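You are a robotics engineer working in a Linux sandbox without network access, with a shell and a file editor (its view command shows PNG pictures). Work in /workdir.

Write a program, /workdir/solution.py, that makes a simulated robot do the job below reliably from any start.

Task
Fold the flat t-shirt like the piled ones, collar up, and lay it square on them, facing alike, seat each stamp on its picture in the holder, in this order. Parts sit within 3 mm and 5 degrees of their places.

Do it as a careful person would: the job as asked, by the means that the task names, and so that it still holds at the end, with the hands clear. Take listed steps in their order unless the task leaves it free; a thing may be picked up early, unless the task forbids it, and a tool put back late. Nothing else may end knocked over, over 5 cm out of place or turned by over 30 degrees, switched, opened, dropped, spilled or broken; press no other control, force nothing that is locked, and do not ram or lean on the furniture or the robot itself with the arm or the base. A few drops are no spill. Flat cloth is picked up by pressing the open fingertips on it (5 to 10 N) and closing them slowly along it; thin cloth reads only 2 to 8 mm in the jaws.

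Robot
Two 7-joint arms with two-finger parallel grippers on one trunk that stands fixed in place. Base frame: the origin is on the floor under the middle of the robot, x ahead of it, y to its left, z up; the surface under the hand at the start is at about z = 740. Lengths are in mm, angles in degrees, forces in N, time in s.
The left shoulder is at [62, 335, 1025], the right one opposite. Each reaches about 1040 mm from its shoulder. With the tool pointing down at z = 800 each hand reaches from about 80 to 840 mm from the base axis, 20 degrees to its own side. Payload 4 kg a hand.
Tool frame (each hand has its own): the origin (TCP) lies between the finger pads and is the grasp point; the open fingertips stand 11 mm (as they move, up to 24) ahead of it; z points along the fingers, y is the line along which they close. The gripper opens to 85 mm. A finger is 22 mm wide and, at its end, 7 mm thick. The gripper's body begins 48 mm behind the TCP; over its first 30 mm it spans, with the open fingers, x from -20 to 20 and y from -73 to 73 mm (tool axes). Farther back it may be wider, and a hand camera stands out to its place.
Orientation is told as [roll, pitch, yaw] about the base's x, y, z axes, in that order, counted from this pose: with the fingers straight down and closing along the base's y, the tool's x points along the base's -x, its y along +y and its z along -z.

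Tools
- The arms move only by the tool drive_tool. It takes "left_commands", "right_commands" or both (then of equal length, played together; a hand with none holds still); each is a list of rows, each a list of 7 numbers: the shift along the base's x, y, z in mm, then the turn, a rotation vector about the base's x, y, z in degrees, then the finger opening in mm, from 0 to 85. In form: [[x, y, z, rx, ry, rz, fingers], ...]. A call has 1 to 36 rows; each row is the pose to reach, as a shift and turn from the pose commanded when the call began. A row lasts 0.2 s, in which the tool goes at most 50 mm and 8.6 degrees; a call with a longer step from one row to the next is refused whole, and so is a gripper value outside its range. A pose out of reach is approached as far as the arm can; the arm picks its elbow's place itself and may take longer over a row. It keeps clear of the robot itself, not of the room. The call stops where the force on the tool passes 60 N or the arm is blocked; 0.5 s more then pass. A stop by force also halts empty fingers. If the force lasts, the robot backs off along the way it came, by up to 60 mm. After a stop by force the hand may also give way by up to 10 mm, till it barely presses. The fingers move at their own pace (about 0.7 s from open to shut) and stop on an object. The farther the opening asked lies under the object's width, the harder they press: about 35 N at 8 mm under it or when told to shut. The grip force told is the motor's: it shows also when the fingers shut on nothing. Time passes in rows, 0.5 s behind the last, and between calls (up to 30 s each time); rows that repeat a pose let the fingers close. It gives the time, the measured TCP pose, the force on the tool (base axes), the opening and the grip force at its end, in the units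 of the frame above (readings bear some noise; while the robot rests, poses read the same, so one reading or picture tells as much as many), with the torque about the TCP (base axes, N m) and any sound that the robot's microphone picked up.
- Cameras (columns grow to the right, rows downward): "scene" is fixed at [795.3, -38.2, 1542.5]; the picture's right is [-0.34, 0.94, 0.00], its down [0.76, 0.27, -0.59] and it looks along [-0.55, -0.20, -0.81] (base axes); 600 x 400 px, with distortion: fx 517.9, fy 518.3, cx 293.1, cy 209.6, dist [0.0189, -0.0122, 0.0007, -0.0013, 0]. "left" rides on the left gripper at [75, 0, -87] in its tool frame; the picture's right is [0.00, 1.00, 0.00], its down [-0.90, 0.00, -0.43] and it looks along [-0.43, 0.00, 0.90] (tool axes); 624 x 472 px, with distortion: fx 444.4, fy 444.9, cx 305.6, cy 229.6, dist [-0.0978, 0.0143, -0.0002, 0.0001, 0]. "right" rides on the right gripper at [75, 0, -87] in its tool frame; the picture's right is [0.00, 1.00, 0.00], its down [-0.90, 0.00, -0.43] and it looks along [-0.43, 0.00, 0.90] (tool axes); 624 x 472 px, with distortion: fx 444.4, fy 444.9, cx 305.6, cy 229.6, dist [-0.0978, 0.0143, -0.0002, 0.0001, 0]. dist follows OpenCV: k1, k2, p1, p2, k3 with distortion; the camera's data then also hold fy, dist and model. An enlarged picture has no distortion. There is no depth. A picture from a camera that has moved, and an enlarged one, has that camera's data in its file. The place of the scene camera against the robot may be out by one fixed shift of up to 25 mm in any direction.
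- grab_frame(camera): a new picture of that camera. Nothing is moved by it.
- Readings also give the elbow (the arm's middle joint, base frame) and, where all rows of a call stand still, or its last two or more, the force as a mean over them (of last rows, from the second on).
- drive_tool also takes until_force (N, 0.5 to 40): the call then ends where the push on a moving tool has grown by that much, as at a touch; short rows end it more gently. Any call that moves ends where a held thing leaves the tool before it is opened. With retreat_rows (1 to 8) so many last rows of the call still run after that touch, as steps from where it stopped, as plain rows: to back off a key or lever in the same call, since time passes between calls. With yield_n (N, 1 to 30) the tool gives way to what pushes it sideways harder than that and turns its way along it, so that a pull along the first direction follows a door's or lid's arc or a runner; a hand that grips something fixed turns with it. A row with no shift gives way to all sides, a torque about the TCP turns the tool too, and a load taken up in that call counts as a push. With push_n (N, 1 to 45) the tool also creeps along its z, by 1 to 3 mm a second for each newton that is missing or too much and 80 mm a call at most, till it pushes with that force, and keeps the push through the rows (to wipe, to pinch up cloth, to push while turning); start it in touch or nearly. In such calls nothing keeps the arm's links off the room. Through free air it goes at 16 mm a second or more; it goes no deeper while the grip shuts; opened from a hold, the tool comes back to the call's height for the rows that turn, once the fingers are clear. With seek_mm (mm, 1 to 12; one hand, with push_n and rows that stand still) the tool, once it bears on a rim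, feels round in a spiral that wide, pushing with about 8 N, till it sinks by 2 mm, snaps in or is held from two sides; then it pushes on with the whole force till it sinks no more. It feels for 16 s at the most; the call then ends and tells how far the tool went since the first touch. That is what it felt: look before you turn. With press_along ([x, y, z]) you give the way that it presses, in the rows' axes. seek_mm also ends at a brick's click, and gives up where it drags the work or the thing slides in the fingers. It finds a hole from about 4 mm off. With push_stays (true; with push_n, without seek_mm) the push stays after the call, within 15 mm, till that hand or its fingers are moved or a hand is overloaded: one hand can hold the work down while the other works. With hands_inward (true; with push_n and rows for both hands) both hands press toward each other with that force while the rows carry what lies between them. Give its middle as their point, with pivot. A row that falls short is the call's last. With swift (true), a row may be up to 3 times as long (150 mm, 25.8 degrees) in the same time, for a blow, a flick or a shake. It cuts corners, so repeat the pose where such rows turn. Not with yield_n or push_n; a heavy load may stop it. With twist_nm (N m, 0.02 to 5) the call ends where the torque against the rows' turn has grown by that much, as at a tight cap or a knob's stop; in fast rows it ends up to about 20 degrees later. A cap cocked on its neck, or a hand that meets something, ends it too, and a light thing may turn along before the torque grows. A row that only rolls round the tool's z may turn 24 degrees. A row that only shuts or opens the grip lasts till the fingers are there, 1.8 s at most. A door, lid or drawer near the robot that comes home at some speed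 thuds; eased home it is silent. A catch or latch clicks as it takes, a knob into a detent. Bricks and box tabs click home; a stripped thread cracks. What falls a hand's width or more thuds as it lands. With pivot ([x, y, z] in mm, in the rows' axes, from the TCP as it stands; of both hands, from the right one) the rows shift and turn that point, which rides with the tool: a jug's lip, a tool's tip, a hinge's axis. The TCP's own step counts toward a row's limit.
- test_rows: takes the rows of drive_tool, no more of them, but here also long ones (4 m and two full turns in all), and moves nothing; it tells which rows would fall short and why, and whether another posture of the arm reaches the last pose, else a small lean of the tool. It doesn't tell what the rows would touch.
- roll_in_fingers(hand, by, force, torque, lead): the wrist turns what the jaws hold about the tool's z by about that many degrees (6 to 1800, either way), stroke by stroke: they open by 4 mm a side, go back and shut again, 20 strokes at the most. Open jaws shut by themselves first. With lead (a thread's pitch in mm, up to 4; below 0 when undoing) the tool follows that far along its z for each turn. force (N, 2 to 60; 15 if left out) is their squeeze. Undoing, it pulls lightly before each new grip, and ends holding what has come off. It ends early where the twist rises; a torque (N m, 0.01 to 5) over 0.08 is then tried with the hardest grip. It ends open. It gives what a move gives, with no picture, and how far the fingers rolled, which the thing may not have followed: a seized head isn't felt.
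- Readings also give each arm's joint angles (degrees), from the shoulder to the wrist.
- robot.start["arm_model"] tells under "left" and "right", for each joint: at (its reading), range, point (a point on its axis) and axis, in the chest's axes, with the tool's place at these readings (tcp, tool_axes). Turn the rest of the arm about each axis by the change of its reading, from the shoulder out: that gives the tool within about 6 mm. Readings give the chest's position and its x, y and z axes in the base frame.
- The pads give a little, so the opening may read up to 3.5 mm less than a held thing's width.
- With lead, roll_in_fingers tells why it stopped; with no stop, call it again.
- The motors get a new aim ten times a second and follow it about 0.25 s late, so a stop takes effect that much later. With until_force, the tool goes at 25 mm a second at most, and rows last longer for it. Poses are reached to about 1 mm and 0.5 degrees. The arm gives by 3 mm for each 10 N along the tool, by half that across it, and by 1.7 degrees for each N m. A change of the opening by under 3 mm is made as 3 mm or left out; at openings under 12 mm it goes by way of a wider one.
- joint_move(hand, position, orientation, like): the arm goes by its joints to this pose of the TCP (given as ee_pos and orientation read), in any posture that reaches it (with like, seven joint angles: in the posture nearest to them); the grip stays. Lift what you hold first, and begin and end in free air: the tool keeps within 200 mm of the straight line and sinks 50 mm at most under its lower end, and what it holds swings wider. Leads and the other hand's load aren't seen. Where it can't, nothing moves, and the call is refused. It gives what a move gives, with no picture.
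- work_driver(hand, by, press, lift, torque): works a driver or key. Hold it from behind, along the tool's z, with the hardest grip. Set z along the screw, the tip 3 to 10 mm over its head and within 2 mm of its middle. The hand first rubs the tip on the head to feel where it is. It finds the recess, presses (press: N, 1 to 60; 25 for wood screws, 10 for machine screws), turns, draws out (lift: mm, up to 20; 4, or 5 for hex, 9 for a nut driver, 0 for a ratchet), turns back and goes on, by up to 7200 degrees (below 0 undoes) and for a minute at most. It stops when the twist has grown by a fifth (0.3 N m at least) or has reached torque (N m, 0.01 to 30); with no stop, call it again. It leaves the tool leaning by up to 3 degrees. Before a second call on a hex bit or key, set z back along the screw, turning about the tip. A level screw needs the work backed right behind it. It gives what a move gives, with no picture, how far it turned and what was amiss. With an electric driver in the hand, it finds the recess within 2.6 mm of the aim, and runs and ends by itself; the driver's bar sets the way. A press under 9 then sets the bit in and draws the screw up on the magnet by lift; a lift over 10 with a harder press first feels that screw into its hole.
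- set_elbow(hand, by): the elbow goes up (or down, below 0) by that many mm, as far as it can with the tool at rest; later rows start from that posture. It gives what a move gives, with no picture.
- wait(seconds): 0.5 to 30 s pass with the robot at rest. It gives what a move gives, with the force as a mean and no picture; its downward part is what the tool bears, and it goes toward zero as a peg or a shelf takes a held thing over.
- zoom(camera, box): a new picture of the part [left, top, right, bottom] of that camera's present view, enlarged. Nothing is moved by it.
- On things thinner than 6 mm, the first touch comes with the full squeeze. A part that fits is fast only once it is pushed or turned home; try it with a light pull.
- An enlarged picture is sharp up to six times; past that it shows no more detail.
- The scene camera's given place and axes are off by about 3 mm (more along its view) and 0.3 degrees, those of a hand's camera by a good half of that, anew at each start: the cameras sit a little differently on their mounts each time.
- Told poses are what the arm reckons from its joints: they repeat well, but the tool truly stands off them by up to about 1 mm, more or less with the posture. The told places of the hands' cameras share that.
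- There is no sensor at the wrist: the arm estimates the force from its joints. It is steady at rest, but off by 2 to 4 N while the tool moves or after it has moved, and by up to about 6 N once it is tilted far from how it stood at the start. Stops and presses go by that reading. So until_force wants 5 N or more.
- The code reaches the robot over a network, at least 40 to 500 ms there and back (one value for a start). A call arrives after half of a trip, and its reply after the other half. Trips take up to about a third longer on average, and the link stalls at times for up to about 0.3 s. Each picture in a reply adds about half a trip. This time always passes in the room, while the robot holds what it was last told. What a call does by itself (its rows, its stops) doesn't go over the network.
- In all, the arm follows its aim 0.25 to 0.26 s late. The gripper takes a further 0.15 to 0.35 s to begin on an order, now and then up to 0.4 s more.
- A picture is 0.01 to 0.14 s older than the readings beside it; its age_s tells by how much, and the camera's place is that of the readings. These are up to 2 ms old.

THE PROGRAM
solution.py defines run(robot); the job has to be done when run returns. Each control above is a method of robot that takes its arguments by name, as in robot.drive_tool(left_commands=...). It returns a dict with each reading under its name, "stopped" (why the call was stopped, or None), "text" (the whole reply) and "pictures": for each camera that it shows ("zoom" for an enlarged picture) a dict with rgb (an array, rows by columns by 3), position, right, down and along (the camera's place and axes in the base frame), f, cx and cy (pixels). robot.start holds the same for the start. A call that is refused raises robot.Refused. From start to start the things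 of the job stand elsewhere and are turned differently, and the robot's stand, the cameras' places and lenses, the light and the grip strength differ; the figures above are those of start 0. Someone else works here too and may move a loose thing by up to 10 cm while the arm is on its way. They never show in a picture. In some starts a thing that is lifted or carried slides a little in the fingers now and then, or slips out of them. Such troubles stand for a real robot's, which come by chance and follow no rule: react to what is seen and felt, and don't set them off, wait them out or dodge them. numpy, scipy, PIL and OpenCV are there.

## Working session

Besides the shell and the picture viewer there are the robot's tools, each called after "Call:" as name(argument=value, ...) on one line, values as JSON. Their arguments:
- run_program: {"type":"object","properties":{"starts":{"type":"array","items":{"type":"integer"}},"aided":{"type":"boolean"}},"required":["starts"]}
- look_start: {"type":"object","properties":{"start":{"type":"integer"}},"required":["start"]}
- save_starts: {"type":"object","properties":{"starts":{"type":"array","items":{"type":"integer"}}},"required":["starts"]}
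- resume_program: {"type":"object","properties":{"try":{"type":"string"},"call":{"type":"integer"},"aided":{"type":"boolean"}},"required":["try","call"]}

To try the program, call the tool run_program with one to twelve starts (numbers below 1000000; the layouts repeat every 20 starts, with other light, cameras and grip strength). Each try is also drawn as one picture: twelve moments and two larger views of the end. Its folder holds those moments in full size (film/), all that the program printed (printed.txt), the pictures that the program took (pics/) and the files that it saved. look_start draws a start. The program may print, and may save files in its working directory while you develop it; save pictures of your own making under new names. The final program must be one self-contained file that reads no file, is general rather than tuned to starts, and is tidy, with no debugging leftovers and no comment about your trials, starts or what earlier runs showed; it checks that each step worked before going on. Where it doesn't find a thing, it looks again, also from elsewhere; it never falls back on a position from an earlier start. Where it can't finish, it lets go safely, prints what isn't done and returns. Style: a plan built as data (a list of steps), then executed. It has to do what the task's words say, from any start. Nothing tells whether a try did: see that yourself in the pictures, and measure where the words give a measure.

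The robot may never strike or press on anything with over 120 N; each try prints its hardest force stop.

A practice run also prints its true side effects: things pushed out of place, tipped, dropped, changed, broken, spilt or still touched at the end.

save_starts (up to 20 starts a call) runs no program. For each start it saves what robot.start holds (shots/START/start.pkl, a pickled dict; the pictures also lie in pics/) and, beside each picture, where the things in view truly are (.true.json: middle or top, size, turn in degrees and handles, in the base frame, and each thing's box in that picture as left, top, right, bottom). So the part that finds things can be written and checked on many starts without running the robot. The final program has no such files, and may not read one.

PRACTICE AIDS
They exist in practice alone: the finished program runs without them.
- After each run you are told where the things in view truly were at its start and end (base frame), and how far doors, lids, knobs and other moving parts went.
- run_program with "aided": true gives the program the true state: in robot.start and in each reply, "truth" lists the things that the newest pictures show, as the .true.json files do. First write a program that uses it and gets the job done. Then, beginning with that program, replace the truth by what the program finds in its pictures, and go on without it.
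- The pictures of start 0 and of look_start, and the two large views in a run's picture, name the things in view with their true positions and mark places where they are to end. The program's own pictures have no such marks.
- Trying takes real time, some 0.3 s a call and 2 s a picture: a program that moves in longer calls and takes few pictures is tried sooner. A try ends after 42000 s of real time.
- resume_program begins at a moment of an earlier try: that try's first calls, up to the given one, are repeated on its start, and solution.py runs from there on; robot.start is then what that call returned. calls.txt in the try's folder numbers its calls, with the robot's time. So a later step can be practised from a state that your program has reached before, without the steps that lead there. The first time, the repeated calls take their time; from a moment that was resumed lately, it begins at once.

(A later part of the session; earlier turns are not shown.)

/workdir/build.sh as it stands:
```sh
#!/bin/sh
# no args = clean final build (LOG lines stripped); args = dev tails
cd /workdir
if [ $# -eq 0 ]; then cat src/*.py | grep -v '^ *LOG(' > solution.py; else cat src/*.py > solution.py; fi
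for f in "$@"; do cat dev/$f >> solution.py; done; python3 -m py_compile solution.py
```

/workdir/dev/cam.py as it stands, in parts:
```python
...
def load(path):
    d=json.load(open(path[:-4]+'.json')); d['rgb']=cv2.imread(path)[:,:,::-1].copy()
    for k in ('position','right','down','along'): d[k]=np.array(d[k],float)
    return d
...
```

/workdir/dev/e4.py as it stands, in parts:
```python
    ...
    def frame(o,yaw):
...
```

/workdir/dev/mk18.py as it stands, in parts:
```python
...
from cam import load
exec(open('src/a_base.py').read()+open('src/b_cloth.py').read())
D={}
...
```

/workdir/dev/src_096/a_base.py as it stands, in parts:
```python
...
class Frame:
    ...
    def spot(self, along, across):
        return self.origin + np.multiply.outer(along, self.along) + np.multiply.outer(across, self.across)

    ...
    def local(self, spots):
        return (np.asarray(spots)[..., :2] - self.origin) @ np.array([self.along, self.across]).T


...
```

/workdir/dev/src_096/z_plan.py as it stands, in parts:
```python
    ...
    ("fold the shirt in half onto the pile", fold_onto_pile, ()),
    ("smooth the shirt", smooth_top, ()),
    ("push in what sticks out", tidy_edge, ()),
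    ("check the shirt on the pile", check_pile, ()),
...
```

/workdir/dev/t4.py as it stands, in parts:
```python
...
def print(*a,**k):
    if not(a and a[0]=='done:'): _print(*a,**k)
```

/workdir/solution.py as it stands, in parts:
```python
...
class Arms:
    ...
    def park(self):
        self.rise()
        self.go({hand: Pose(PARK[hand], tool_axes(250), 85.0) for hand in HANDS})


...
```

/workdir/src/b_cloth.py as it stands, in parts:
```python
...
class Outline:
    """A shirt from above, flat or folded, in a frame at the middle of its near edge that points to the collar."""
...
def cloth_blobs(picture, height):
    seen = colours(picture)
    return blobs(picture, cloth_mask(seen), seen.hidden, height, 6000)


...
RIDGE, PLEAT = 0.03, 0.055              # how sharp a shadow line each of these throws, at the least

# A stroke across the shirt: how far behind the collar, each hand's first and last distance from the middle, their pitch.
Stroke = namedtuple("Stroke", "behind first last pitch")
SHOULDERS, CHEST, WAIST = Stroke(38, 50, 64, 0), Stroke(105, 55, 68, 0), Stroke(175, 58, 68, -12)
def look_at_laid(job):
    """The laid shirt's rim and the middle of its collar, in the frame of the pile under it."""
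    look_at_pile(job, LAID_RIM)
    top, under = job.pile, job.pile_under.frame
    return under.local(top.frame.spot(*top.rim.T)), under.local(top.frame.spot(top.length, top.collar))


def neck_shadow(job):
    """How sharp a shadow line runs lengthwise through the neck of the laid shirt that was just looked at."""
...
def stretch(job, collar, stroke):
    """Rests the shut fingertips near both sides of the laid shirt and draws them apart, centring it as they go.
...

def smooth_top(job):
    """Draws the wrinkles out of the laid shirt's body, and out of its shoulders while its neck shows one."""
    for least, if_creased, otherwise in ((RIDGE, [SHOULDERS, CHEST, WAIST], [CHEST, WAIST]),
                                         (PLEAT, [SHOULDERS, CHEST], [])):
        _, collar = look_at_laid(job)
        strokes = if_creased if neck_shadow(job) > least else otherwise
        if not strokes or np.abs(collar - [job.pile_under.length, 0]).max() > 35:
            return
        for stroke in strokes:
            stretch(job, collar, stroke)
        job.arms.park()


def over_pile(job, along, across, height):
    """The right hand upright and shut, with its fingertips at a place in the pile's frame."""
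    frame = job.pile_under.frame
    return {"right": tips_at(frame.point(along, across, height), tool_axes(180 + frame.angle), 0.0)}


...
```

View /workdir/dev/c.jpg

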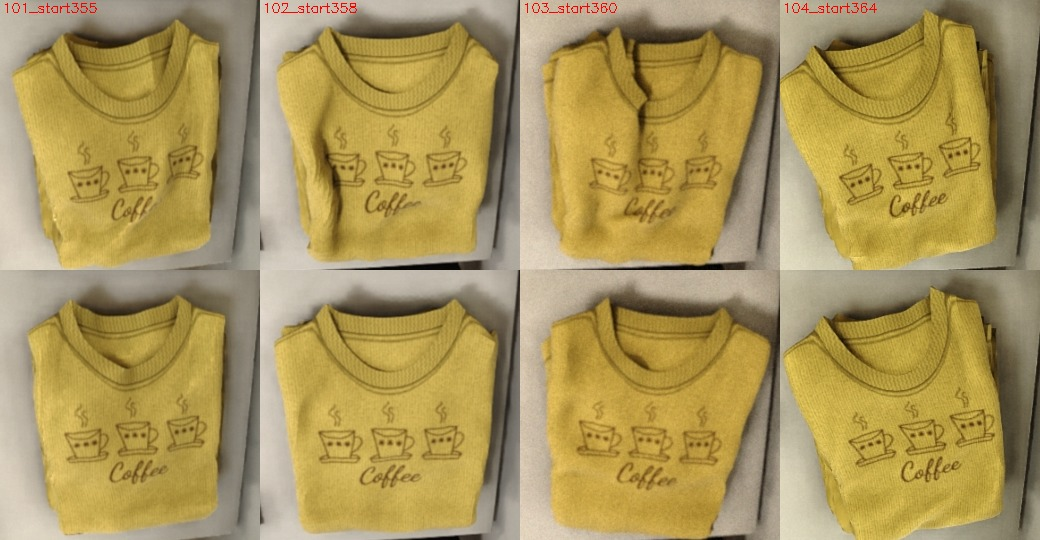

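```bash
cd /workdir && python3 - <<'E'
p='src/b_cloth.py'; s=open(p).read()
s=s.replace("# A stroke across the shirt: how far behind the collar, each hand's first and last distance from the middle, their pitch.",
"# A stroke across the shirt: how far behind the collar, the hands' first and last distance from the middle, their pitch.")
old=s[s.index('def smooth_top('):s.index('def over_pile(')]
new='''def smooth_top(job, crease, if_creased, anyway):
    """Draws wrinkles out of the laid shirt, by some strokes if its neck shows such a crease and by others anyway."""
    _, collar = look_at_laid(job)
    strokes = if_creased + anyway if neck_shadow(job) > crease else anyway
    if strokes and np.abs(collar - [job.pile_under.length, 0]).max() < 35:
        for stroke in strokes:
            stretch(job, collar, stroke)
        job.arms.park()


'''
s=s.replace(old,new)
open(p,'w').write(s)
p='src/z_plan.py'; s=open(p).read()
s=s.replace('''    ("smooth the shirt", smooth_top, ()),
''','''    ("smooth the shirt", smooth_top, (RIDGE, [SHOULDERS], [CHEST, WAIST])),
    ("draw out any pleat that is left", smooth_top, (PLEAT, [SHOULDERS, CHEST], [])),
''')
open(p,'w').write(s)
E
./build.sh && awk 'length>120' solution.py | wc -l; grep -c LOG solution.py; cp solution.py dev/clean_105.txt; rm -rf dev/src_105; cp -r src dev/src_105
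```

```text
0
0
```

Call:
run_program(starts=[365,366,367,368,369,370,371,372,373,374,375,376])

```text
start 365: the program ran to its end; ended at 393 s after 187 calls; force stops 0; side effects: none; picture: runs/105_start365/film.png
truly, at the start (base frame, mm): stamped yellow t-shirt middle [481.0, 70.0, 742.0], its own corners (two of the hem, then the upper outer ends) [[249.0, 237.0, 742.0], [250.0, -96.0, 742.0], [596.0, -182.0, 743.0], [596.0, 323.0, 743.0]], the middle of its top edge [684.0, 70.0, 742.0], 100% lying open; wooden coffee stamp middle [275.0, -162.0, 749.0], turned -122.0 degrees; wooden cup stamp middle [366.0, -188.0, 749.0], turned -78.0 degrees; wooden steam stamp middle [437.0, -157.0, 749.0], turned -69.0 degrees; folded yellow t-shirt middle [346.0, -345.0, 771.0], turned -92.0 degrees; folded yellow t-shirt middle [356.0, -344.0, 750.0], turned -95.0 degrees; blue stamp holder middle [560.0, -350.0, 747.0], turned -90.0 degrees; brown ink cube middle [670.0, -400.0, 749.0], turned -90.0 degrees
truly, at the end (base frame, mm): stamped yellow t-shirt middle [349.0, -340.0, 794.0], its own corners (two of the hem, then the upper outer ends) [[456.0, -315.0, 791.0], [435.0, -380.0, 786.0], [426.0, -298.0, 801.0], [390.0, -372.0, 791.0]], the middle of its top edge [458.0, -346.0, 783.0], 27% lying open; wooden coffee stamp middle [561.0, -352.0, 757.0], turned -90.0 degrees; wooden cup stamp middle [560.0, -413.0, 757.0], turned -90.0 degrees; wooden steam stamp middle [561.0, -289.0, 757.0], turned -90.0 degrees; folded yellow t-shirt middle [346.0, -345.0, 771.0], turned -92.0 degrees; folded yellow t-shirt middle [356.0, -344.0, 750.0], turned -95.0 degrees; blue stamp holder middle [561.0, -351.0, 747.0], turned -90.0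 degrees; brown ink cube middle [670.0, -400.0, 749.0], turned -90.0 degrees
done: find the pile and the shirt
done: fold the shirt's left side under
done: fold the shirt's right side under
done: fold the shirt in half onto the pile
done: smooth the shirt
done: draw out any pleat that is left
done: push in what sticks out
laid shirt: edges within 11 mm and size within 15 mm of the pile's, collar 4 mm off its middle
done: check the shirt on the pile
done: take the left hand aside
done: read the pictures in the holder
done: find the stamps
done: seat the stamp of the right pocket
trying again: a move ended early: stopped in row 7 (right hand): the held thing left the tool; the commanded pose is now the measured one
done: seat the stamp of the middle pocket
done: seat the stamp of the left pocket
done: check the stamps in the holder
done: take the hands clear

start 366: the program ran to its end; ended at 356 s after 160 calls; force stops 0; side effects: none; picture: runs/105_start366/film.png
truly, at the start (base frame, mm): stamped yellow t-shirt middle [591.0, 140.0, 742.0], its own corners (two of the hem, then the upper outer ends) [[370.0, 320.0, 742.0], [350.0, -13.0, 742.0], [691.0, -119.0, 743.0], [720.0, 385.0, 743.0]], the middle of its top edge [794.0, 128.0, 742.0], 100% lying open; wooden coffee stamp middle [366.0, -186.0, 749.0], turned -71.0 degrees; wooden cup stamp middle [435.0, -152.0, 749.0], turned -93.0 degrees; wooden steam stamp middle [546.0, -167.0, 749.0], turned -73.0 degrees; folded yellow t-shirt middle [458.0, -348.0, 771.0], turned -89.0 degrees; blue stamp holder middle [660.0, -350.0, 747.0], turned -90.0 degrees; folded yellow t-shirt middle [468.0, -344.0, 750.0], turned -92.0 degrees; brown ink cube middle [770.0, -400.0, 749.0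], turned -90.0 degrees
truly, at the end (base frame, mm): stamped yellow t-shirt middle [453.0, -340.0, 796.0], its own corners (two of the hem, then the upper outer ends) [[554.0, -285.0, 791.0], [547.0, -373.0, 786.0], [497.0, -287.0, 806.0], [500.0, -380.0, 795.0]], the middle of its top edge [560.0, -331.0, 783.0], 26% lying open; wooden coffee stamp middle [661.0, -351.0, 757.0], turned -90.0 degrees; wooden cup stamp middle [660.0, -412.0, 757.0], turned -90.0 degrees; wooden steam stamp middle [662.0, -289.0, 757.0], turned -90.0 degrees; folded yellow t-shirt middle [457.0, -348.0, 771.0], turned -89.0 degrees; folded yellow t-shirt middle [468.0, -344.0, 750.0], turned -92.0 degrees; blue stamp holder middle [661.0, -350.0, 747.0], turned -90.0 degrees
done: find the pile and the shirt
done: fold the shirt's left side under
done: fold the shirt's right side under
done: fold the shirt in half onto the pile
done: smooth the shirt
done: draw out any pleat that is left
done: push in what sticks out
laid shirt: edges within 7 mm and size within 6 mm of the pile's, collar 2 mm off its middle
done: check the shirt on the pile
done: take the left hand aside
done: read the pictures in the holder
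done: find the stamps
done: seat the stamp of the right pocket
done: seat the stamp of the middle pocket
done: seat the stamp of the left pocket
done: check the stamps in the holder
done: take the hands clear

start 367: the program ran to its end; ended at 319 s after 153 calls; force stops 0; side effects: none; picture: runs/105_start367/film.png
truly, at the start (base frame, mm): stamped yellow t-shirt middle [516.0, 130.0, 742.0], its own corners (two of the hem, then the upper outer ends) [[276.0, 283.0, 742.0], [294.0, -49.0, 742.0], [644.0, -116.0, 743.0], [617.0, 388.0, 743.0]], the middle of its top edge [719.0, 141.0, 742.0], 100% lying open; wooden coffee stamp middle [324.0, -187.0, 749.0], turned -81.0 degrees; wooden cup stamp middle [393.0, -164.0, 749.0], turned -81.0 degrees; wooden steam stamp middle [477.0, -127.0, 749.0], turned -92.0 degrees; blue stamp holder middle [610.0, -350.0, 747.0], turned -90.0 degrees; folded yellow t-shirt middle [390.0, -349.0, 771.0], turned -88.0 degrees; folded yellow t-shirt middle [400.0, -344.0, 750.0], turned -91.0 degrees; brown ink cube middle [720.0, -400.0, 749.0], turned -90.0 degrees
truly, at the end (base frame, mm): stamped yellow t-shirt middle [388.0, -346.0, 795.0], its own corners (two of the hem, then the upper outer ends) [[477.0, -307.0, 786.0], [487.0, -372.0, 788.0], [456.0, -300.0, 802.0], [436.0, -374.0, 791.0]], the middle of its top edge [498.0, -344.0, 783.0], 27% lying open; wooden coffee stamp middle [611.0, -350.0, 757.0], turned -90.0 degrees; wooden cup stamp middle [611.0, -413.0, 757.0], turned -90.0 degrees; wooden steam stamp middle [610.0, -288.0, 757.0], turned -90.0 degrees; folded yellow t-shirt middle [390.0, -349.0, 771.0], turned -88.0 degrees; folded yellow t-shirt middle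 [400.0, -344.0, 750.0], turned -91.0 degrees; blue stamp holder middle [610.0, -350.0, 747.0], turned -90.0 degrees; brown ink cube middle [720.0, -400.0, 749.0], turned -90.0 degrees
done: find the pile and the shirt
done: fold the shirt's left side under
done: fold the shirt's right side under
done: fold the shirt in half onto the pile
done: smooth the shirt
done: draw out any pleat that is left
done: push in what sticks out
laid shirt: edges within 8 mm and size within 15 mm of the pile's, collar 3 mm off its middle
done: check the shirt on the pile
done: take the left hand aside
done: read the pictures in the holder
done: find the stamps
done: seat the stamp of the right pocket
done: seat the stamp of the middle pocket
done: seat the stamp of the left pocket
done: check the stamps in the holder
done: take the hands clear

start 368: the program ran to its end; ended at 314 s after 184 calls; force stops 0; side effects: none; picture: runs/105_start368/film.png
truly, at the start (base frame, mm): stamped yellow t-shirt middle [481.0, 70.0, 742.0], its own corners (two of the hem, then the upper outer ends) [[249.0, 237.0, 742.0], [250.0, -96.0, 742.0], [596.0, -182.0, 743.0], [596.0, 323.0, 743.0]], the middle of its top edge [684.0, 70.0, 742.0], 100% lying open; wooden coffee stamp middle [246.0, -189.0, 749.0], turned -91.0 degrees; wooden cup stamp middle [349.0, -174.0, 749.0], turned -61.0 degrees; wooden steam stamp middle [450.0, -151.0, 749.0], turned -95.0 degrees; blue stamp holder middle [560.0, -350.0, 747.0], turned -90.0 degrees; brown ink cube middle [670.0, -400.0, 749.0], turned -90.0 degrees; folded yellow t-shirt middle [358.0, -347.0, 771.0], turned -94.0 degrees; folded yellow t-shirt middle [368.0, -348.0, 750.0], turned -97.0 degrees
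truly, at the end (base frame, mm): stamped yellow t-shirt middle [358.0, -342.0, 794.0], its own corners (two of the hem, then the upper outer ends) [[461.0, -323.0, 786.0], [457.0, -374.0, 787.0], [408.0, -289.0, 802.0], [406.0, -389.0, 791.0]], the middle of its top edge [467.0, -349.0, 783.0], 26% lying open; wooden coffee stamp middle [560.0, -350.0, 757.0], turned -90.0 degrees; wooden cup stamp middle [561.0, -412.0, 757.0], turned -90.0 degrees; wooden steam stamp middle [560.0, -289.0, 757.0], turned -90.0 degrees; folded yellow t-shirt middle [358.0, -347.0, 771.0], turned -94.0 degrees; folded yellow t-shirt middle [368.0, -348.0, 750.0], turned -97.0 degrees; blue stamp holder middle [560.0, -350.0, 747.0], turned -90.0 degrees; brown ink cube middle [670.0, -400.0, 749.0], turned -90.0 degrees
done: find the pile and the shirt
done: fold the shirt's left side under
done: fold the shirt's right side under
done: fold the shirt in half onto the pile
done: smooth the shirt
done: draw out any pleat that is left
done: push in what sticks out
laid shirt: edges within 5 mm and size within 1 mm of the pile's, collar 2 mm off its middle
done: check the shirt on the pile
done: take the left hand aside
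done: read the pictures in the holder
done: find the stamps
done: seat the stamp of the right pocket
done: seat the stamp of the middle pocket
trying again: a move ended early: stopped in row 7 (right hand): the held thing left the tool; the commanded pose is now the measured one
done: seat the stamp of the left pocket
done: check the stamps in the holder
done: take the hands clear

start 369: the program ran to its end; ended at 268 s after 155 calls; force stops 0; side effects: none; picture: runs/105_start369/film.png
truly, at the start (base frame, mm): stamped yellow t-shirt middle [481.0, 70.0, 742.0], its own corners (two of the hem, then the upper outer ends) [[250.0, 237.0, 742.0], [250.0, -96.0, 742.0], [596.0, -182.0, 743.0], [596.0, 322.0, 743.0]], the middle of its top edge [684.0, 70.0, 742.0], 100% lying open; wooden coffee stamp middle [274.0, -144.0, 749.0], turned -102.0 degrees; wooden cup stamp middle [348.0, -166.0, 749.0], turned -93.0 degrees; wooden steam stamp middle [461.0, -179.0, 749.0], turned -79.0 degrees; folded yellow t-shirt middle [347.0, -354.0, 771.0], turned -87.0 degrees; folded yellow t-shirt middle [359.0, -348.0, 750.0], turned -89.0 degrees; blue stamp holder middle [560.0, -350.0, 747.0], turned -90.0 degrees
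truly, at the end (base frame, mm): stamped yellow t-shirt middle [354.0, -355.0, 794.0], its own corners (two of the hem, then the upper outer ends) [[464.0, -320.0, 785.0], [448.0, -374.0, 788.0], [382.0, -309.0, 795.0], [385.0, -395.0, 791.0]], the middle of its top edge [462.0, -340.0, 786.0], 25% lying open; wooden coffee stamp middle [560.0, -350.0, 757.0], turned -90.0 degrees; wooden cup stamp middle [560.0, -412.0, 757.0], turned -90.0 degrees; wooden steam stamp middle [560.0, -288.0, 757.0], turned -90.0 degrees; folded yellow t-shirt middle [347.0, -354.0, 771.0], turned -87.0 degrees; folded yellow t-shirt middle [359.0, -348.0, 750.0], turned -89.0 degrees; blue stamp holder middle [560.0, -350.0, 747.0], turned -90.0 degrees; brown ink cube middle [670.0, -400.0, 749.0], turned -90.0 degrees
done: find the pile and the shirt
done: fold the shirt's left side under
done: fold the shirt's right side under
done: fold the shirt in half onto the pile
done: smooth the shirt
done: draw out any pleat that is left
done: push in what sticks out
laid shirt: edges within 11 mm and size within 3 mm of the pile's, collar 11 mm off its middle
done: check the shirt on the pile
done: take the left hand aside
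done: read the pictures in the holder
done: find the stamps
done: seat the stamp of the right pocket
done: seat the stamp of the middle pocket
done: seat the stamp of the left pocket
done: check the stamps in the holder
done: take the hands clear

start 370: the program ran to its end; ended at 311 s after 168 calls; force stops 0; side effects: none; picture: runs/105_start370/film.png
truly, at the start (base frame, mm): stamped yellow t-shirt middle [581.0, 70.0, 742.0], its own corners (two of the hem, then the upper outer ends) [[349.0, 237.0, 742.0], [350.0, -96.0, 742.0], [696.0, -182.0, 743.0], [696.0, 323.0, 743.0]], the middle of its top edge [784.0, 70.0, 742.0], 100% lying open; wooden coffee stamp middle [348.0, -139.0, 749.0], turned -85.0 degrees; wooden cup stamp middle [425.0, -146.0, 749.0], turned -100.0 degrees; wooden steam stamp middle [544.0, -186.0, 749.0], turned -110.0 degrees; folded yellow t-shirt middle [447.0, -357.0, 771.0], turned -91.0 degrees; folded yellow t-shirt middle [458.0, -356.0, 750.0], turned -94.0 degrees; blue stamp holder middle [660.0, -350.0, 747.0], turned -90.0 degrees; brown ink cube middle [770.0, -400.0, 749.0], turned -90.0 degrees
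truly, at the end (base frame, mm): stamped yellow t-shirt middle [450.0, -358.0, 794.0], its own corners (two of the hem, then the upper outer ends) [[554.0, -335.0, 786.0], [544.0, -391.0, 790.0], [504.0, -299.0, 798.0], [481.0, -414.0, 791.0]], the middle of its top edge [559.0, -358.0, 783.0], 24% lying open; wooden coffee stamp middle [661.0, -350.0, 757.0], turned -90.0 degrees; wooden cup stamp middle [660.0, -412.0, 757.0], turned -90.0 degrees; wooden steam stamp middle [661.0, -289.0, 757.0], turned -90.0 degrees; folded yellow t-shirt middle [447.0, -357.0, 771.0], turned -91.0 degrees; folded yellow t-shirt middle [458.0, -356.0, 750.0], turned -94.0 degrees; blue stamp holder middle [661.0, -350.0, 747.0], turned -90.0 degrees
done: find the pile and the shirt
done: fold the shirt's left side under
done: fold the shirt's right side under
done: fold the shirt in half onto the pile
done: smooth the shirt
done: draw out any pleat that is left
done: push in what sticks out
laid shirt: edges within 9 mm and size within 2 mm of the pile's, collar 7 mm off its middle
done: check the shirt on the pile
done: take the left hand aside
done: read the pictures in the holder
done: find the stamps
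trying again: the fingers missed the stamp
done: seat the stamp of the right pocket
done: seat the stamp of the middle pocket
done: seat the stamp of the left pocket
done: check the stamps in the holder
done: take the hands clear

start 371: the program ran to its end; ended at 330 s after 166 calls; force stops 0; side effects: none; picture: runs/105_start371/film.png
truly, at the start (base frame, mm): stamped yellow t-shirt middle [481.0, 20.0, 742.0], its own corners (two of the hem, then the upper outer ends) [[249.0, 187.0, 742.0], [250.0, -146.0, 742.0], [596.0, -232.0, 743.0], [596.0, 273.0, 743.0]], the middle of its top edge [684.0, 20.0, 742.0], 100% lying open; wooden coffee stamp middle [288.0, -182.0, 749.0], turned -112.0 degrees; wooden cup stamp middle [368.0, -222.0, 749.0], turned -92.0 degrees; wooden steam stamp middle [451.0, -185.0, 749.0], turned -74.0 degrees; folded yellow t-shirt middle [355.0, -395.0, 771.0], turned -93.0 degrees; folded yellow t-shirt middle [365.0, -395.0, 750.0], turned -96.0 degrees; blue stamp holder middle [560.0, -400.0, 747.0], turned -90.0 degrees; brown ink cube middle [670.0, -450.0, 749.0], turned -90.0 degrees
truly, at the end (base frame, mm): stamped yellow t-shirt middle [361.0, -393.0, 795.0], its own corners (two of the hem, then the upper outer ends) [[462.0, -334.0, 785.0], [454.0, -437.0, 786.0], [420.0, -359.0, 802.0], [402.0, -421.0, 792.0]], the middle of its top edge [474.0, -403.0, 778.0], 26% lying open; wooden coffee stamp middle [560.0, -401.0, 757.0], turned -90.0 degrees; wooden cup stamp middle [561.0, -463.0, 757.0], turned -90.0 degrees; wooden steam stamp middle [560.0, -338.0, 757.0], turned -90.0 degrees; folded yellow t-shirt middle [355.0, -395.0, 771.0], turned -93.0 degrees; folded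 yellow t-shirt middle [365.0, -395.0, 750.0], turned -96.0 degrees; blue stamp holder middle [560.0, -400.0, 747.0], turned -90.0 degrees; brown ink cube middle [670.0, -450.0, 749.0], turned -90.0 degrees
done: find the pile and the shirt
done: fold the shirt's left side under
done: fold the shirt's right side under
done: fold the shirt in half onto the pile
done: smooth the shirt
done: draw out any pleat that is left
done: push in what sticks out
laid shirt: edges within 16 mm and size within 9 mm of the pile's, collar 6 mm off its middle
done: check the shirt on the pile
done: take the left hand aside
done: read the pictures in the holder
done: find the stamps
done: seat the stamp of the right pocket
done: seat the stamp of the middle pocket
done: seat the stamp of the left pocket
done: check the stamps in the holder
done: take the hands clear

start 372: the program ran to its end; ended at 331 s after 179 calls; force stops 0; side effects: none; picture: runs/105_start372/film.png
truly, at the start (base frame, mm): stamped yellow t-shirt middle [512.0, 135.0, 742.0], its own corners (two of the hem, then the upper outer ends) [[293.0, 317.0, 742.0], [270.0, -15.0, 742.0], [609.0, -125.0, 743.0], [644.0, 378.0, 743.0]], the middle of its top edge [714.0, 120.0, 742.0], 100% lying open; wooden coffee stamp middle [266.0, -190.0, 749.0], turned -83.0 degrees; wooden cup stamp middle [365.0, -167.0, 749.0], turned -83.0 degrees; wooden steam stamp middle [444.0, -188.0, 749.0], turned -105.0 degrees; folded yellow t-shirt middle [363.0, -362.0, 771.0], turned -90.0 degrees; folded yellow t-shirt middle [373.0, -359.0, 750.0], turned -93.0 degrees; blue stamp holder middle [560.0, -350.0, 747.0], turned -90.0 degrees; brown ink cube middle [670.0, -400.0, 749.0], turned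 -90.0 degrees
truly, at the end (base frame, mm): stamped yellow t-shirt middle [363.0, -364.0, 795.0], its own corners (two of the hem, then the upper outer ends) [[457.0, -350.0, 787.0], [465.0, -459.0, 786.0], [396.0, -294.0, 790.0], [406.0, -387.0, 787.0]], the middle of its top edge [478.0, -358.0, 781.0], 28% lying open; wooden coffee stamp middle [561.0, -351.0, 757.0], turned -90.0 degrees; wooden cup stamp middle [559.0, -411.0, 757.0], turned -90.0 degrees; wooden steam stamp middle [561.0, -289.0, 757.0], turned -90.0 degrees; folded yellow t-shirt middle [363.0, -362.0, 771.0], turned -90.0 degrees; folded yellow t-shirt middle [373.0, -359.0, 750.0], turned -93.0 degrees; blue stamp holder middle [560.0, -350.0, 747.0], turned -90.0 degrees; brown ink cube middle [670.0, -400.0, 749.0], turned -90.0 degrees
done: find the pile and the shirt
done: fold the shirt's left side under
done: fold the shirt's right side under
done: fold the shirt in half onto the pile
done: smooth the shirt
done: draw out any pleat that is left
done: push in what sticks out
laid shirt: edges within 21 mm and size within 21 mm of the pile's, collar 22 mm off its middle
done: check the shirt on the pile
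done: take the left hand aside
done: read the pictures in the holder
done: find the stamps
trying again: the fingers missed the stamp
done: seat the stamp of the right pocket
done: seat the stamp of the middle pocket
done: seat the stamp of the left pocket
done: check the stamps in the holder
done: take the hands clear

start 373: the program ran to its end; ended at 277 s after 164 calls; force stops 0; side effects: none; picture: runs/105_start373/film.png
truly, at the start (base frame, mm): stamped yellow t-shirt middle [518.0, 138.0, 742.0], its own corners (two of the hem, then the upper outer ends) [[275.0, 287.0, 742.0], [299.0, -45.0, 742.0], [650.0, -106.0, 743.0], [615.0, 397.0, 743.0]], the middle of its top edge [720.0, 152.0, 742.0], 100% lying open; wooden coffee stamp middle [268.0, -141.0, 749.0], turned -85.0 degrees; wooden cup stamp middle [347.0, -145.0, 749.0], turned -64.0 degrees; wooden steam stamp middle [473.0, -170.0, 749.0], turned -89.0 degrees; folded yellow t-shirt middle [352.0, -358.0, 771.0], turned -91.0 degrees; blue stamp holder middle [560.0, -350.0, 747.0], turned -90.0 degrees; folded yellow t-shirt middle [362.0, -356.0, 750.0], turned -94.0 degrees; brown ink cube middle [670.0, -400.0, 749.0], turned -90.0 degrees
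truly, at the end (base frame, mm): stamped yellow t-shirt middle [353.0, -350.0, 795.0], its own corners (two of the hem, then the upper outer ends) [[457.0, -276.0, 792.0], [451.0, -409.0, 789.0], [391.0, -298.0, 801.0], [392.0, -395.0, 791.0]], the middle of its top edge [465.0, -357.0, 783.0], 26% lying open; wooden coffee stamp middle [559.0, -350.0, 757.0], turned -90.0 degrees; wooden cup stamp middle [558.0, -413.0, 757.0], turned -90.0 degrees; wooden steam stamp middle [559.0, -288.0, 757.0], turned -90.0 degrees; folded yellow t-shirt middle [352.0, -358.0, 771.0], turned -91.0 degrees; folded yellow t-shirt middle [362.0, -356.0, 750.0], turned -94.0 degrees; blue stamp holder middle [560.0, -350.0, 747.0], turned -90.0 degrees; brown ink cube middle [670.0, -400.0, 749.0], turned -90.0 degrees
done: find the pile and the shirt
done: fold the shirt's left side under
done: fold the shirt's right side under
done: fold the shirt in half onto the pile
done: smooth the shirt
done: draw out any pleat that is left
done: push in what sticks out
laid shirt: edges within 9 mm and size within 11 mm of the pile's, collar 6 mm off its middle
done: check the shirt on the pile
done: take the left hand aside
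done: read the pictures in the holder
done: find the stamps
done: seat the stamp of the right pocket
done: seat the stamp of the middle pocket
done: seat the stamp of the left pocket
done: check the stamps in the holder
done: take the hands clear

start 374: the program ran to its end; ended at 276 s after 164 calls; force stops 0; side effects: none; picture: runs/105_start374/film.png
truly, at the start (base frame, mm): stamped yellow t-shirt middle [481.0, 70.0, 742.0], its own corners (two of the hem, then the upper outer ends) [[250.0, 237.0, 742.0], [250.0, -96.0, 742.0], [596.0, -182.0, 743.0], [596.0, 322.0, 743.0]], the middle of its top edge [684.0, 70.0, 742.0], 100% lying open; wooden coffee stamp middle [285.0, -183.0, 749.0], turned -100.0 degrees; wooden cup stamp middle [355.0, -182.0, 749.0], turned -99.0 degrees; wooden steam stamp middle [433.0, -148.0, 749.0], turned -110.0 degrees; folded yellow t-shirt middle [349.0, -344.0, 771.0], turned -90.0 degrees; blue stamp holder middle [560.0, -350.0, 747.0], turned -90.0 degrees; folded yellow t-shirt middle [359.0, -341.0, 750.0], turned -92.0 degrees; brown ink cube middle [670.0, -400.0, 749.0], turned -90.0 degrees
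truly, at the end (base frame, mm): stamped yellow t-shirt middle [351.0, -341.0, 795.0], its own corners (two of the hem, then the upper outer ends) [[452.0, -272.0, 781.0], [447.0, -350.0, 797.0], [390.0, -304.0, 796.0], [381.0, -381.0, 791.0]], the middle of its top edge [463.0, -356.0, 786.0], 25% lying open; wooden coffee stamp middle [560.0, -351.0, 757.0], turned -90.0 degrees; wooden cup stamp middle [560.0, -413.0, 757.0], turned -90.0 degrees; wooden steam stamp middle [559.0, -288.0, 757.0], turned -90.0 degrees; folded yellow t-shirt middle [349.0, -344.0, 771.0], turned -90.0 degrees; folded yellow t-shirt middle [359.0, -341.0, 750.0], turned -92.0 degrees; blue stamp holder middle [560.0, -350.0, 747.0], turned -90.0 degrees; brown ink cube middle [670.0, -400.0, 749.0], turned -90.0 degrees
done: find the pile and the shirt
done: fold the shirt's left side under
done: fold the shirt's right side under
done: fold the shirt in half onto the pile
done: smooth the shirt
done: draw out any pleat that is left
done: push in what sticks out
laid shirt: edges within 8 mm and size within 5 mm of the pile's, collar 15 mm off its middle
done: check the shirt on the pile
done: take the left hand aside
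done: read the pictures in the holder
done: find the stamps
done: seat the stamp of the right pocket
done: seat the stamp of the middle pocket
done: seat the stamp of the left pocket
done: check the stamps in the holder
done: take the hands clear

start 375: the program ran to its end; ended at 306 s after 171 calls; force stops 0; side effects: none; picture: runs/105_start375/film.png
truly, at the start (base frame, mm): stamped yellow t-shirt middle [465.0, 82.0, 742.0], its own corners (two of the hem, then the upper outer ends) [[219.0, 226.0, 742.0], [250.0, -105.0, 742.0], [601.0, -159.0, 743.0], [556.0, 343.0, 743.0]], the middle of its top edge [667.0, 100.0, 742.0], 100% lying open; wooden coffee stamp middle [256.0, -214.0, 749.0], turned -87.0 degrees; wooden cup stamp middle [361.0, -210.0, 749.0], turned -103.0 degrees; wooden steam stamp middle [460.0, -181.0, 749.0], turned -89.0 degrees; folded yellow t-shirt middle [365.0, -405.0, 771.0], turned -89.0 degrees; blue stamp holder middle [560.0, -400.0, 747.0], turned -90.0 degrees; folded yellow t-shirt middle [375.0, -401.0, 750.0], turned -91.0 degrees; brown ink cube middle [670.0, -450.0, 749.0], turned -90.0 degrees
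truly, at the end (base frame, mm): stamped yellow t-shirt middle [362.0, -399.0, 794.0], its own corners (two of the hem, then the upper outer ends) [[465.0, -341.0, 794.0], [469.0, -419.0, 791.0], [389.0, -344.0, 797.0], [395.0, -444.0, 790.0]], the middle of its top edge [472.0, -388.0, 784.0], 25% lying open; wooden coffee stamp middle [560.0, -400.0, 757.0], turned -90.0 degrees; wooden cup stamp middle [561.0, -462.0, 757.0], turned -90.0 degrees; wooden steam stamp middle [561.0, -338.0, 757.0], turned -91.0 degrees; folded yellow t-shirt middle [365.0, -405.0, 771.0], turned -89.0 degrees; folded yellow t-shirt middle [375.0, -401.0, 750.0], turned -91.0 degrees; blue stamp holder middle [560.0, -400.0, 747.0], turned -90.0 degrees; brown ink cube middle [670.0, -450.0, 749.0], turned -90.0 degrees
done: find the pile and the shirt
done: fold the shirt's left side under
done: fold the shirt's right side under
done: fold the shirt in half onto the pile
done: smooth the shirt
done: draw out any pleat that is left
done: push in what sticks out
laid shirt: edges within 9 mm and size within 8 mm of the pile's, collar 3 mm off its middle
done: check the shirt on the pile
done: take the left hand aside
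done: read the pictures in the holder
done: find the stamps
done: seat the stamp of the right pocket
done: seat the stamp of the middle pocket
done: seat the stamp of the left pocket
done: check the stamps in the holder
done: take the hands clear

start 376: the program ran to its end; ended at 301 s after 155 calls; force stops 0; side effects: none; picture: runs/105_start376/film.png
truly, at the start (base frame, mm): stamped yellow t-shirt middle [518.0, 141.0, 742.0], its own corners (two of the hem, then the upper outer ends) [[289.0, 312.0, 742.0], [284.0, -21.0, 742.0], [628.0, -113.0, 743.0], [637.0, 391.0, 743.0]], the middle of its top edge [721.0, 138.0, 742.0], 100% lying open; wooden coffee stamp middle [311.0, -168.0, 749.0], turned -76.0 degrees; wooden cup stamp middle [397.0, -143.0, 749.0], turned -69.0 degrees; wooden steam stamp middle [515.0, -126.0, 749.0], turned -93.0 degrees; folded yellow t-shirt middle [396.0, -346.0, 771.0], turned -88.0 degrees; folded yellow t-shirt middle [406.0, -342.0, 750.0], turned -91.0 degrees; blue stamp holder middle [610.0, -350.0, 747.0], turned -90.0 degrees; brown ink cube middle [720.0, -400.0, 749.0], turned -90.0 degrees
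truly, at the end (base frame, mm): stamped yellow t-shirt middle [396.0, -347.0, 794.0], its own corners (two of the hem, then the upper outer ends) [[508.0, -308.0, 789.0], [496.0, -369.0, 794.0], [454.0, -306.0, 795.0], [429.0, -376.0, 791.0]], the middle of its top edge [505.0, -350.0, 787.0], 26% lying open; wooden coffee stamp middle [611.0, -350.0, 757.0], turned -90.0 degrees; wooden cup stamp middle [610.0, -411.0, 757.0], turned -90.0 degrees; wooden steam stamp middle [610.0, -288.0, 757.0], turned -90.0 degrees; folded yellow t-shirt middle [396.0, -346.0, 771.0], turned -88.0 degrees; folded yellow t-shirt middle [406.0, -342.0, 750.0], turned -91.0 degrees; blue stamp holder middle [610.0, -350.0, 747.0], turned -90.0 degrees; brown ink cube middle [720.0, -400.0, 749.0], turned -90.0 degrees
done: find the pile and the shirt
done: fold the shirt's left side under
done: fold the shirt's right side under
done: fold the shirt in half onto the pile
done: smooth the shirt
done: draw out any pleat that is left
done: push in what sticks out
laid shirt: edges within 11 mm and size within 9 mm of the pile's, collar 1 mm off its middle
done: check the shirt on the pile
done: take the left hand aside
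done: read the pictures in the holder
done: find the stamps
done: seat the stamp of the right pocket
done: seat the stamp of the middle pocket
done: seat the stamp of the left pocket
done: check the stamps in the holder
done: take the hands clear
```

```bash
cd /workdir && python3 dev/ev3.py 105; python3 dev/pd.py 105
```

```text
365   looks 8 L1 87 | L  78 R  85 W 163 | flare  13  18 | max 199 min 159 len 243 | v 100  -99 u -5 10 | col   3 ang -1.2
366   looks 9 L1 85 | L  75 R  91 W 165 | flare  15   5 | max 186 min 163 len 232 | v  99  -87 u -2  5 | col  -1 ang  2.6
367   looks 8 L1 82 | L  79 R  92 W 171 | flare  18  16 | max 199 min 168 len 236 | v  99 -100 u -3  6 | col   3 ang -0.1
368   looks 9 L1 87 | L  64 R  91 W 157 | flare  18   8 | max 184 min 164 len 232 | v  95  -89 u  3  6 | col  -2 ang  0.9
369   looks 8 L1 84 | L  75 R  81 W 156 | flare   5  22 | max 181 min 161 len 230 | v  89  -92 u  7 11 | col  11 ang -0.5
370   looks 8 L1 82 | L  80 R  80 W 160 | flare  13  17 | max 181 min 165 len 224 | v  89  -92 u  8  8 | col   7 ang -1.9
371   looks 8 L1 86 | L  84 R  79 W 164 | flare   9  24 | max 193 min 175 len 233 | v  93 -100 u  9 16 | col   6 ang -2.0
372   looks 8 L1 84 | L  81 R  80 W 161 | flare   3  41 | max 206 min 169 len 245 | v  92 -113 u -2 15 | col  22 ang -4.1
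373   looks 9 L1 85 | L  78 R  81 W 159 | flare  14  21 | max 196 min 169 len 242 | v  99  -97 u -4  9 | col   7 ang -2.4
374   looks 8 L1 80 | L  76 R  77 W 153 | flare  36   4 | max 190 min 162 len 235 | v  96  -94 u  3  8 | col -15 ang  0.2
375   looks 9 L1 87 | L  75 R  83 W 158 | flare  12  10 | max 185 min 166 len 238 | v  97  -87 u  0 10 | col  -3 ang  3.6
376   looks 8 L1 88 | L  79 R  80 W 158 | flare  20  10 | max 193 min 167 len 231 | v  90 -103 u  2  5 | col   1 ang -4.5
105 mean [ 84.9  77.   83.4 160.4  14.8  16.3 191.  165.6 235.1  94.8 -96.2   1.4   9.    3.2  -0.8]
105 sd   [2.2 4.7 5.1 4.7 8.  9.8 7.6 4.  5.8 3.9 7.3 4.6 3.4 8.5 2.3]
12 [0.015 0.014 0.011 0.01  0.009 0.009 0.009 0.008 0.008 0.007 0.007 0.005]
```

View /workdir/dev/m.jpg

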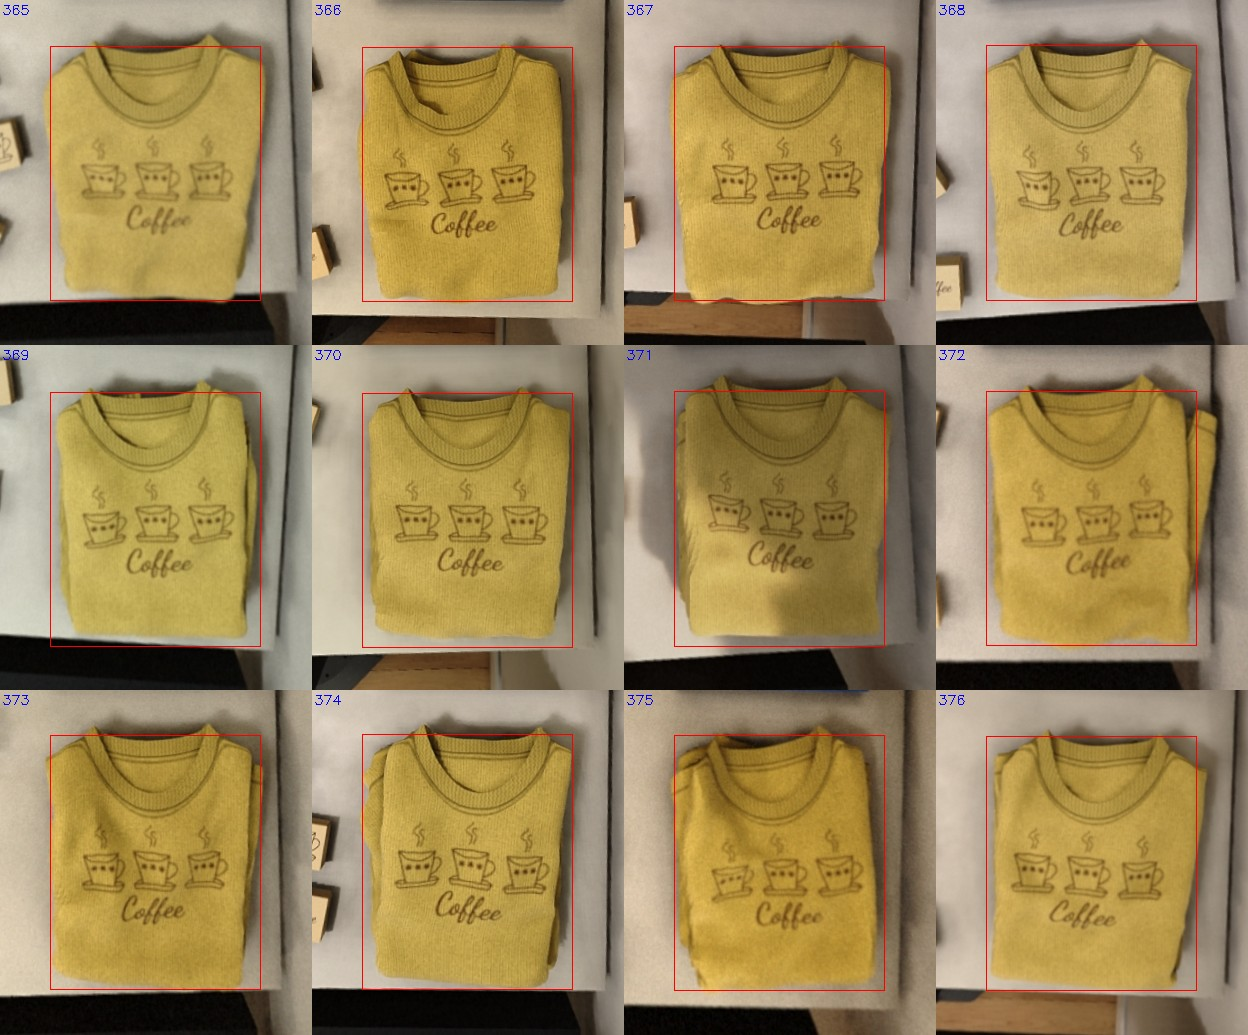

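```bash
cd /workdir; cat > dev/ba2.py <<'E'
import sys,glob,json; sys.path.insert(0,'dev')
from cam import load
exec(open('src/a_base.py').read()+open('src/b_cloth.py').read())
def pile(p,h):
    b=[b for b in cloth_blobs(p,h) if b.area>25000 and np.ptp(b.rim,axis=0).max()<340]
    return Outline(b[0]) if b else None
for d in sorted(sum((glob.glob(f'runs/{r}_*') for r in sys.argv[1:]),[])):
    fs=sorted(glob.glob(f'{d}/pics/*_right.png'))
    lastleft=max(f for f in glob.glob(f'{d}/pics/*_left.png') if abs(load(f)['position'][2]-1310)<15)
    top=[load(f) for f in fs if f>lastleft]; top=[p for p in top if abs(p['position'][2]-1170)<15]
    B=pile(top[0],32); s=d[-3:]+' pile %3.0f %3.0f'%(B.rim[:,1].max(),B.rim[:,1].min())
    for p in (top[1],top[3],top[-1]):
        T=pile(p,54); rim=B.frame.local(T.frame.spot(*T.rim.T)); col=B.frame.local(T.frame.spot(T.length,T.collar))[1]
        s+=' | L %3.0f R %4.0f col %3.0f'%(rim[:,1].max(),rim[:,1].min(),col)
    print(s)
E
python3 dev/ba2.py 105 096; python3 dev/ba.py 105_start372 105_start374 105_start373 105_start366
```

```text
353 pile  92 -92 | L  98 R  -89 col   6 | L  98 R  -89 col   6 | L  99 R  -88 col   6
354 pile  91 -91 | L 101 R  -92 col  -1 | L 101 R  -91 col  -1 | L  91 R  -91 col  -2
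355 pile  93 -93 | L 102 R  -83 col  10 | L  94 R  -90 col   3 | L  94 R  -90 col   3
356 pile  92 -92 | L 100 R  -93 col   7 | L 100 R  -93 col   6 | L 100 R  -93 col   7
357 pile  92 -93 | L 104 R  -99 col   3 | L 104 R  -99 col   2 | L  99 R  -99 col   1
358 pile  92 -93 | L  96 R  -96 col  -3 | L  96 R  -96 col  -3 | L  97 R  -96 col  -3
359 pile  92 -92 | L 105 R  -93 col  14 | L 105 R  -93 col  15 | L  97 R  -93 col  11
360 pile  92 -92 | L  94 R  -97 col  -6 | L 103 R  -99 col   0 | L  97 R  -99 col  -2
361 pile  92 -92 | L 108 R  -98 col   2 | L 108 R  -97 col   2 | L  96 R  -98 col  -1
362 pile  92 -93 | L 103 R  -91 col  10 | L 103 R  -91 col  10 | L  94 R  -92 col   7
363 pile  91 -92 | L  96 R  -86 col  -4 | L 103 R  -86 col   6 | L  93 R  -87 col   4
364 pile  91 -91 | L 103 R  -85 col  19 | L 103 R  -83 col  19 | L  96 R  -84 col  17
365 pile  92 -92 | L  96 R -103 col  -1 | L 100 R  -99 col   3 | L 100 R  -99 col   3
366 pile  92 -92 | L 109 R  -88 col   7 | L 111 R  -86 col  18 | L  99 R  -87 col   8
367 pile  92 -92 | L  97 R -100 col   0 | L  99 R -100 col   1 | L  99 R -100 col   2
368 pile  92 -92 | L 101 R  -90 col   1 | L 102 R  -89 col   3 | L  95 R  -89 col   3
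369 pile  91 -91 | L  91 R  -90 col   8 | L  89 R  -93 col   9 | L  89 R  -92 col   9
370 pile  91 -92 | L  90 R  -93 col   3 | L  89 R  -93 col   3 | L  89 R  -92 col   3
371 pile  92 -92 | L  92 R -102 col  -5 | L  94 R -100 col   1 | L  93 R -100 col   1
372 pile  92 -93 | L  91 R -113 col   4 | L  92 R -113 col   5 | L  92 R -113 col   6
373 pile  93 -93 | L 103 R  -97 col  -0 | L 103 R  -97 col   5 | L  99 R  -97 col   4
374 pile  92 -93 | L  97 R  -95 col -14 | L  96 R  -94 col -12 | L  96 R  -94 col -12
375 pile  93 -93 | L 108 R  -80 col  19 | L 108 R  -87 col  15 | L  97 R  -87 col   9
376 pile  92 -92 | L  88 R -106 col -14 | L  90 R -104 col -11 | L  90 R -103 col -11
105_start372 ['053', '075', '076', '091', '092', '094', '096', '097']
105_start374 ['051', '072', '073', '088', '089', '091', '093', '094']
105_start373 ['053', '074', '075', '090', '091', '093', '099', '101', '102']
105_start366 ['054', '075', '076', '091', '092', '094', '100', '102', '103']
```

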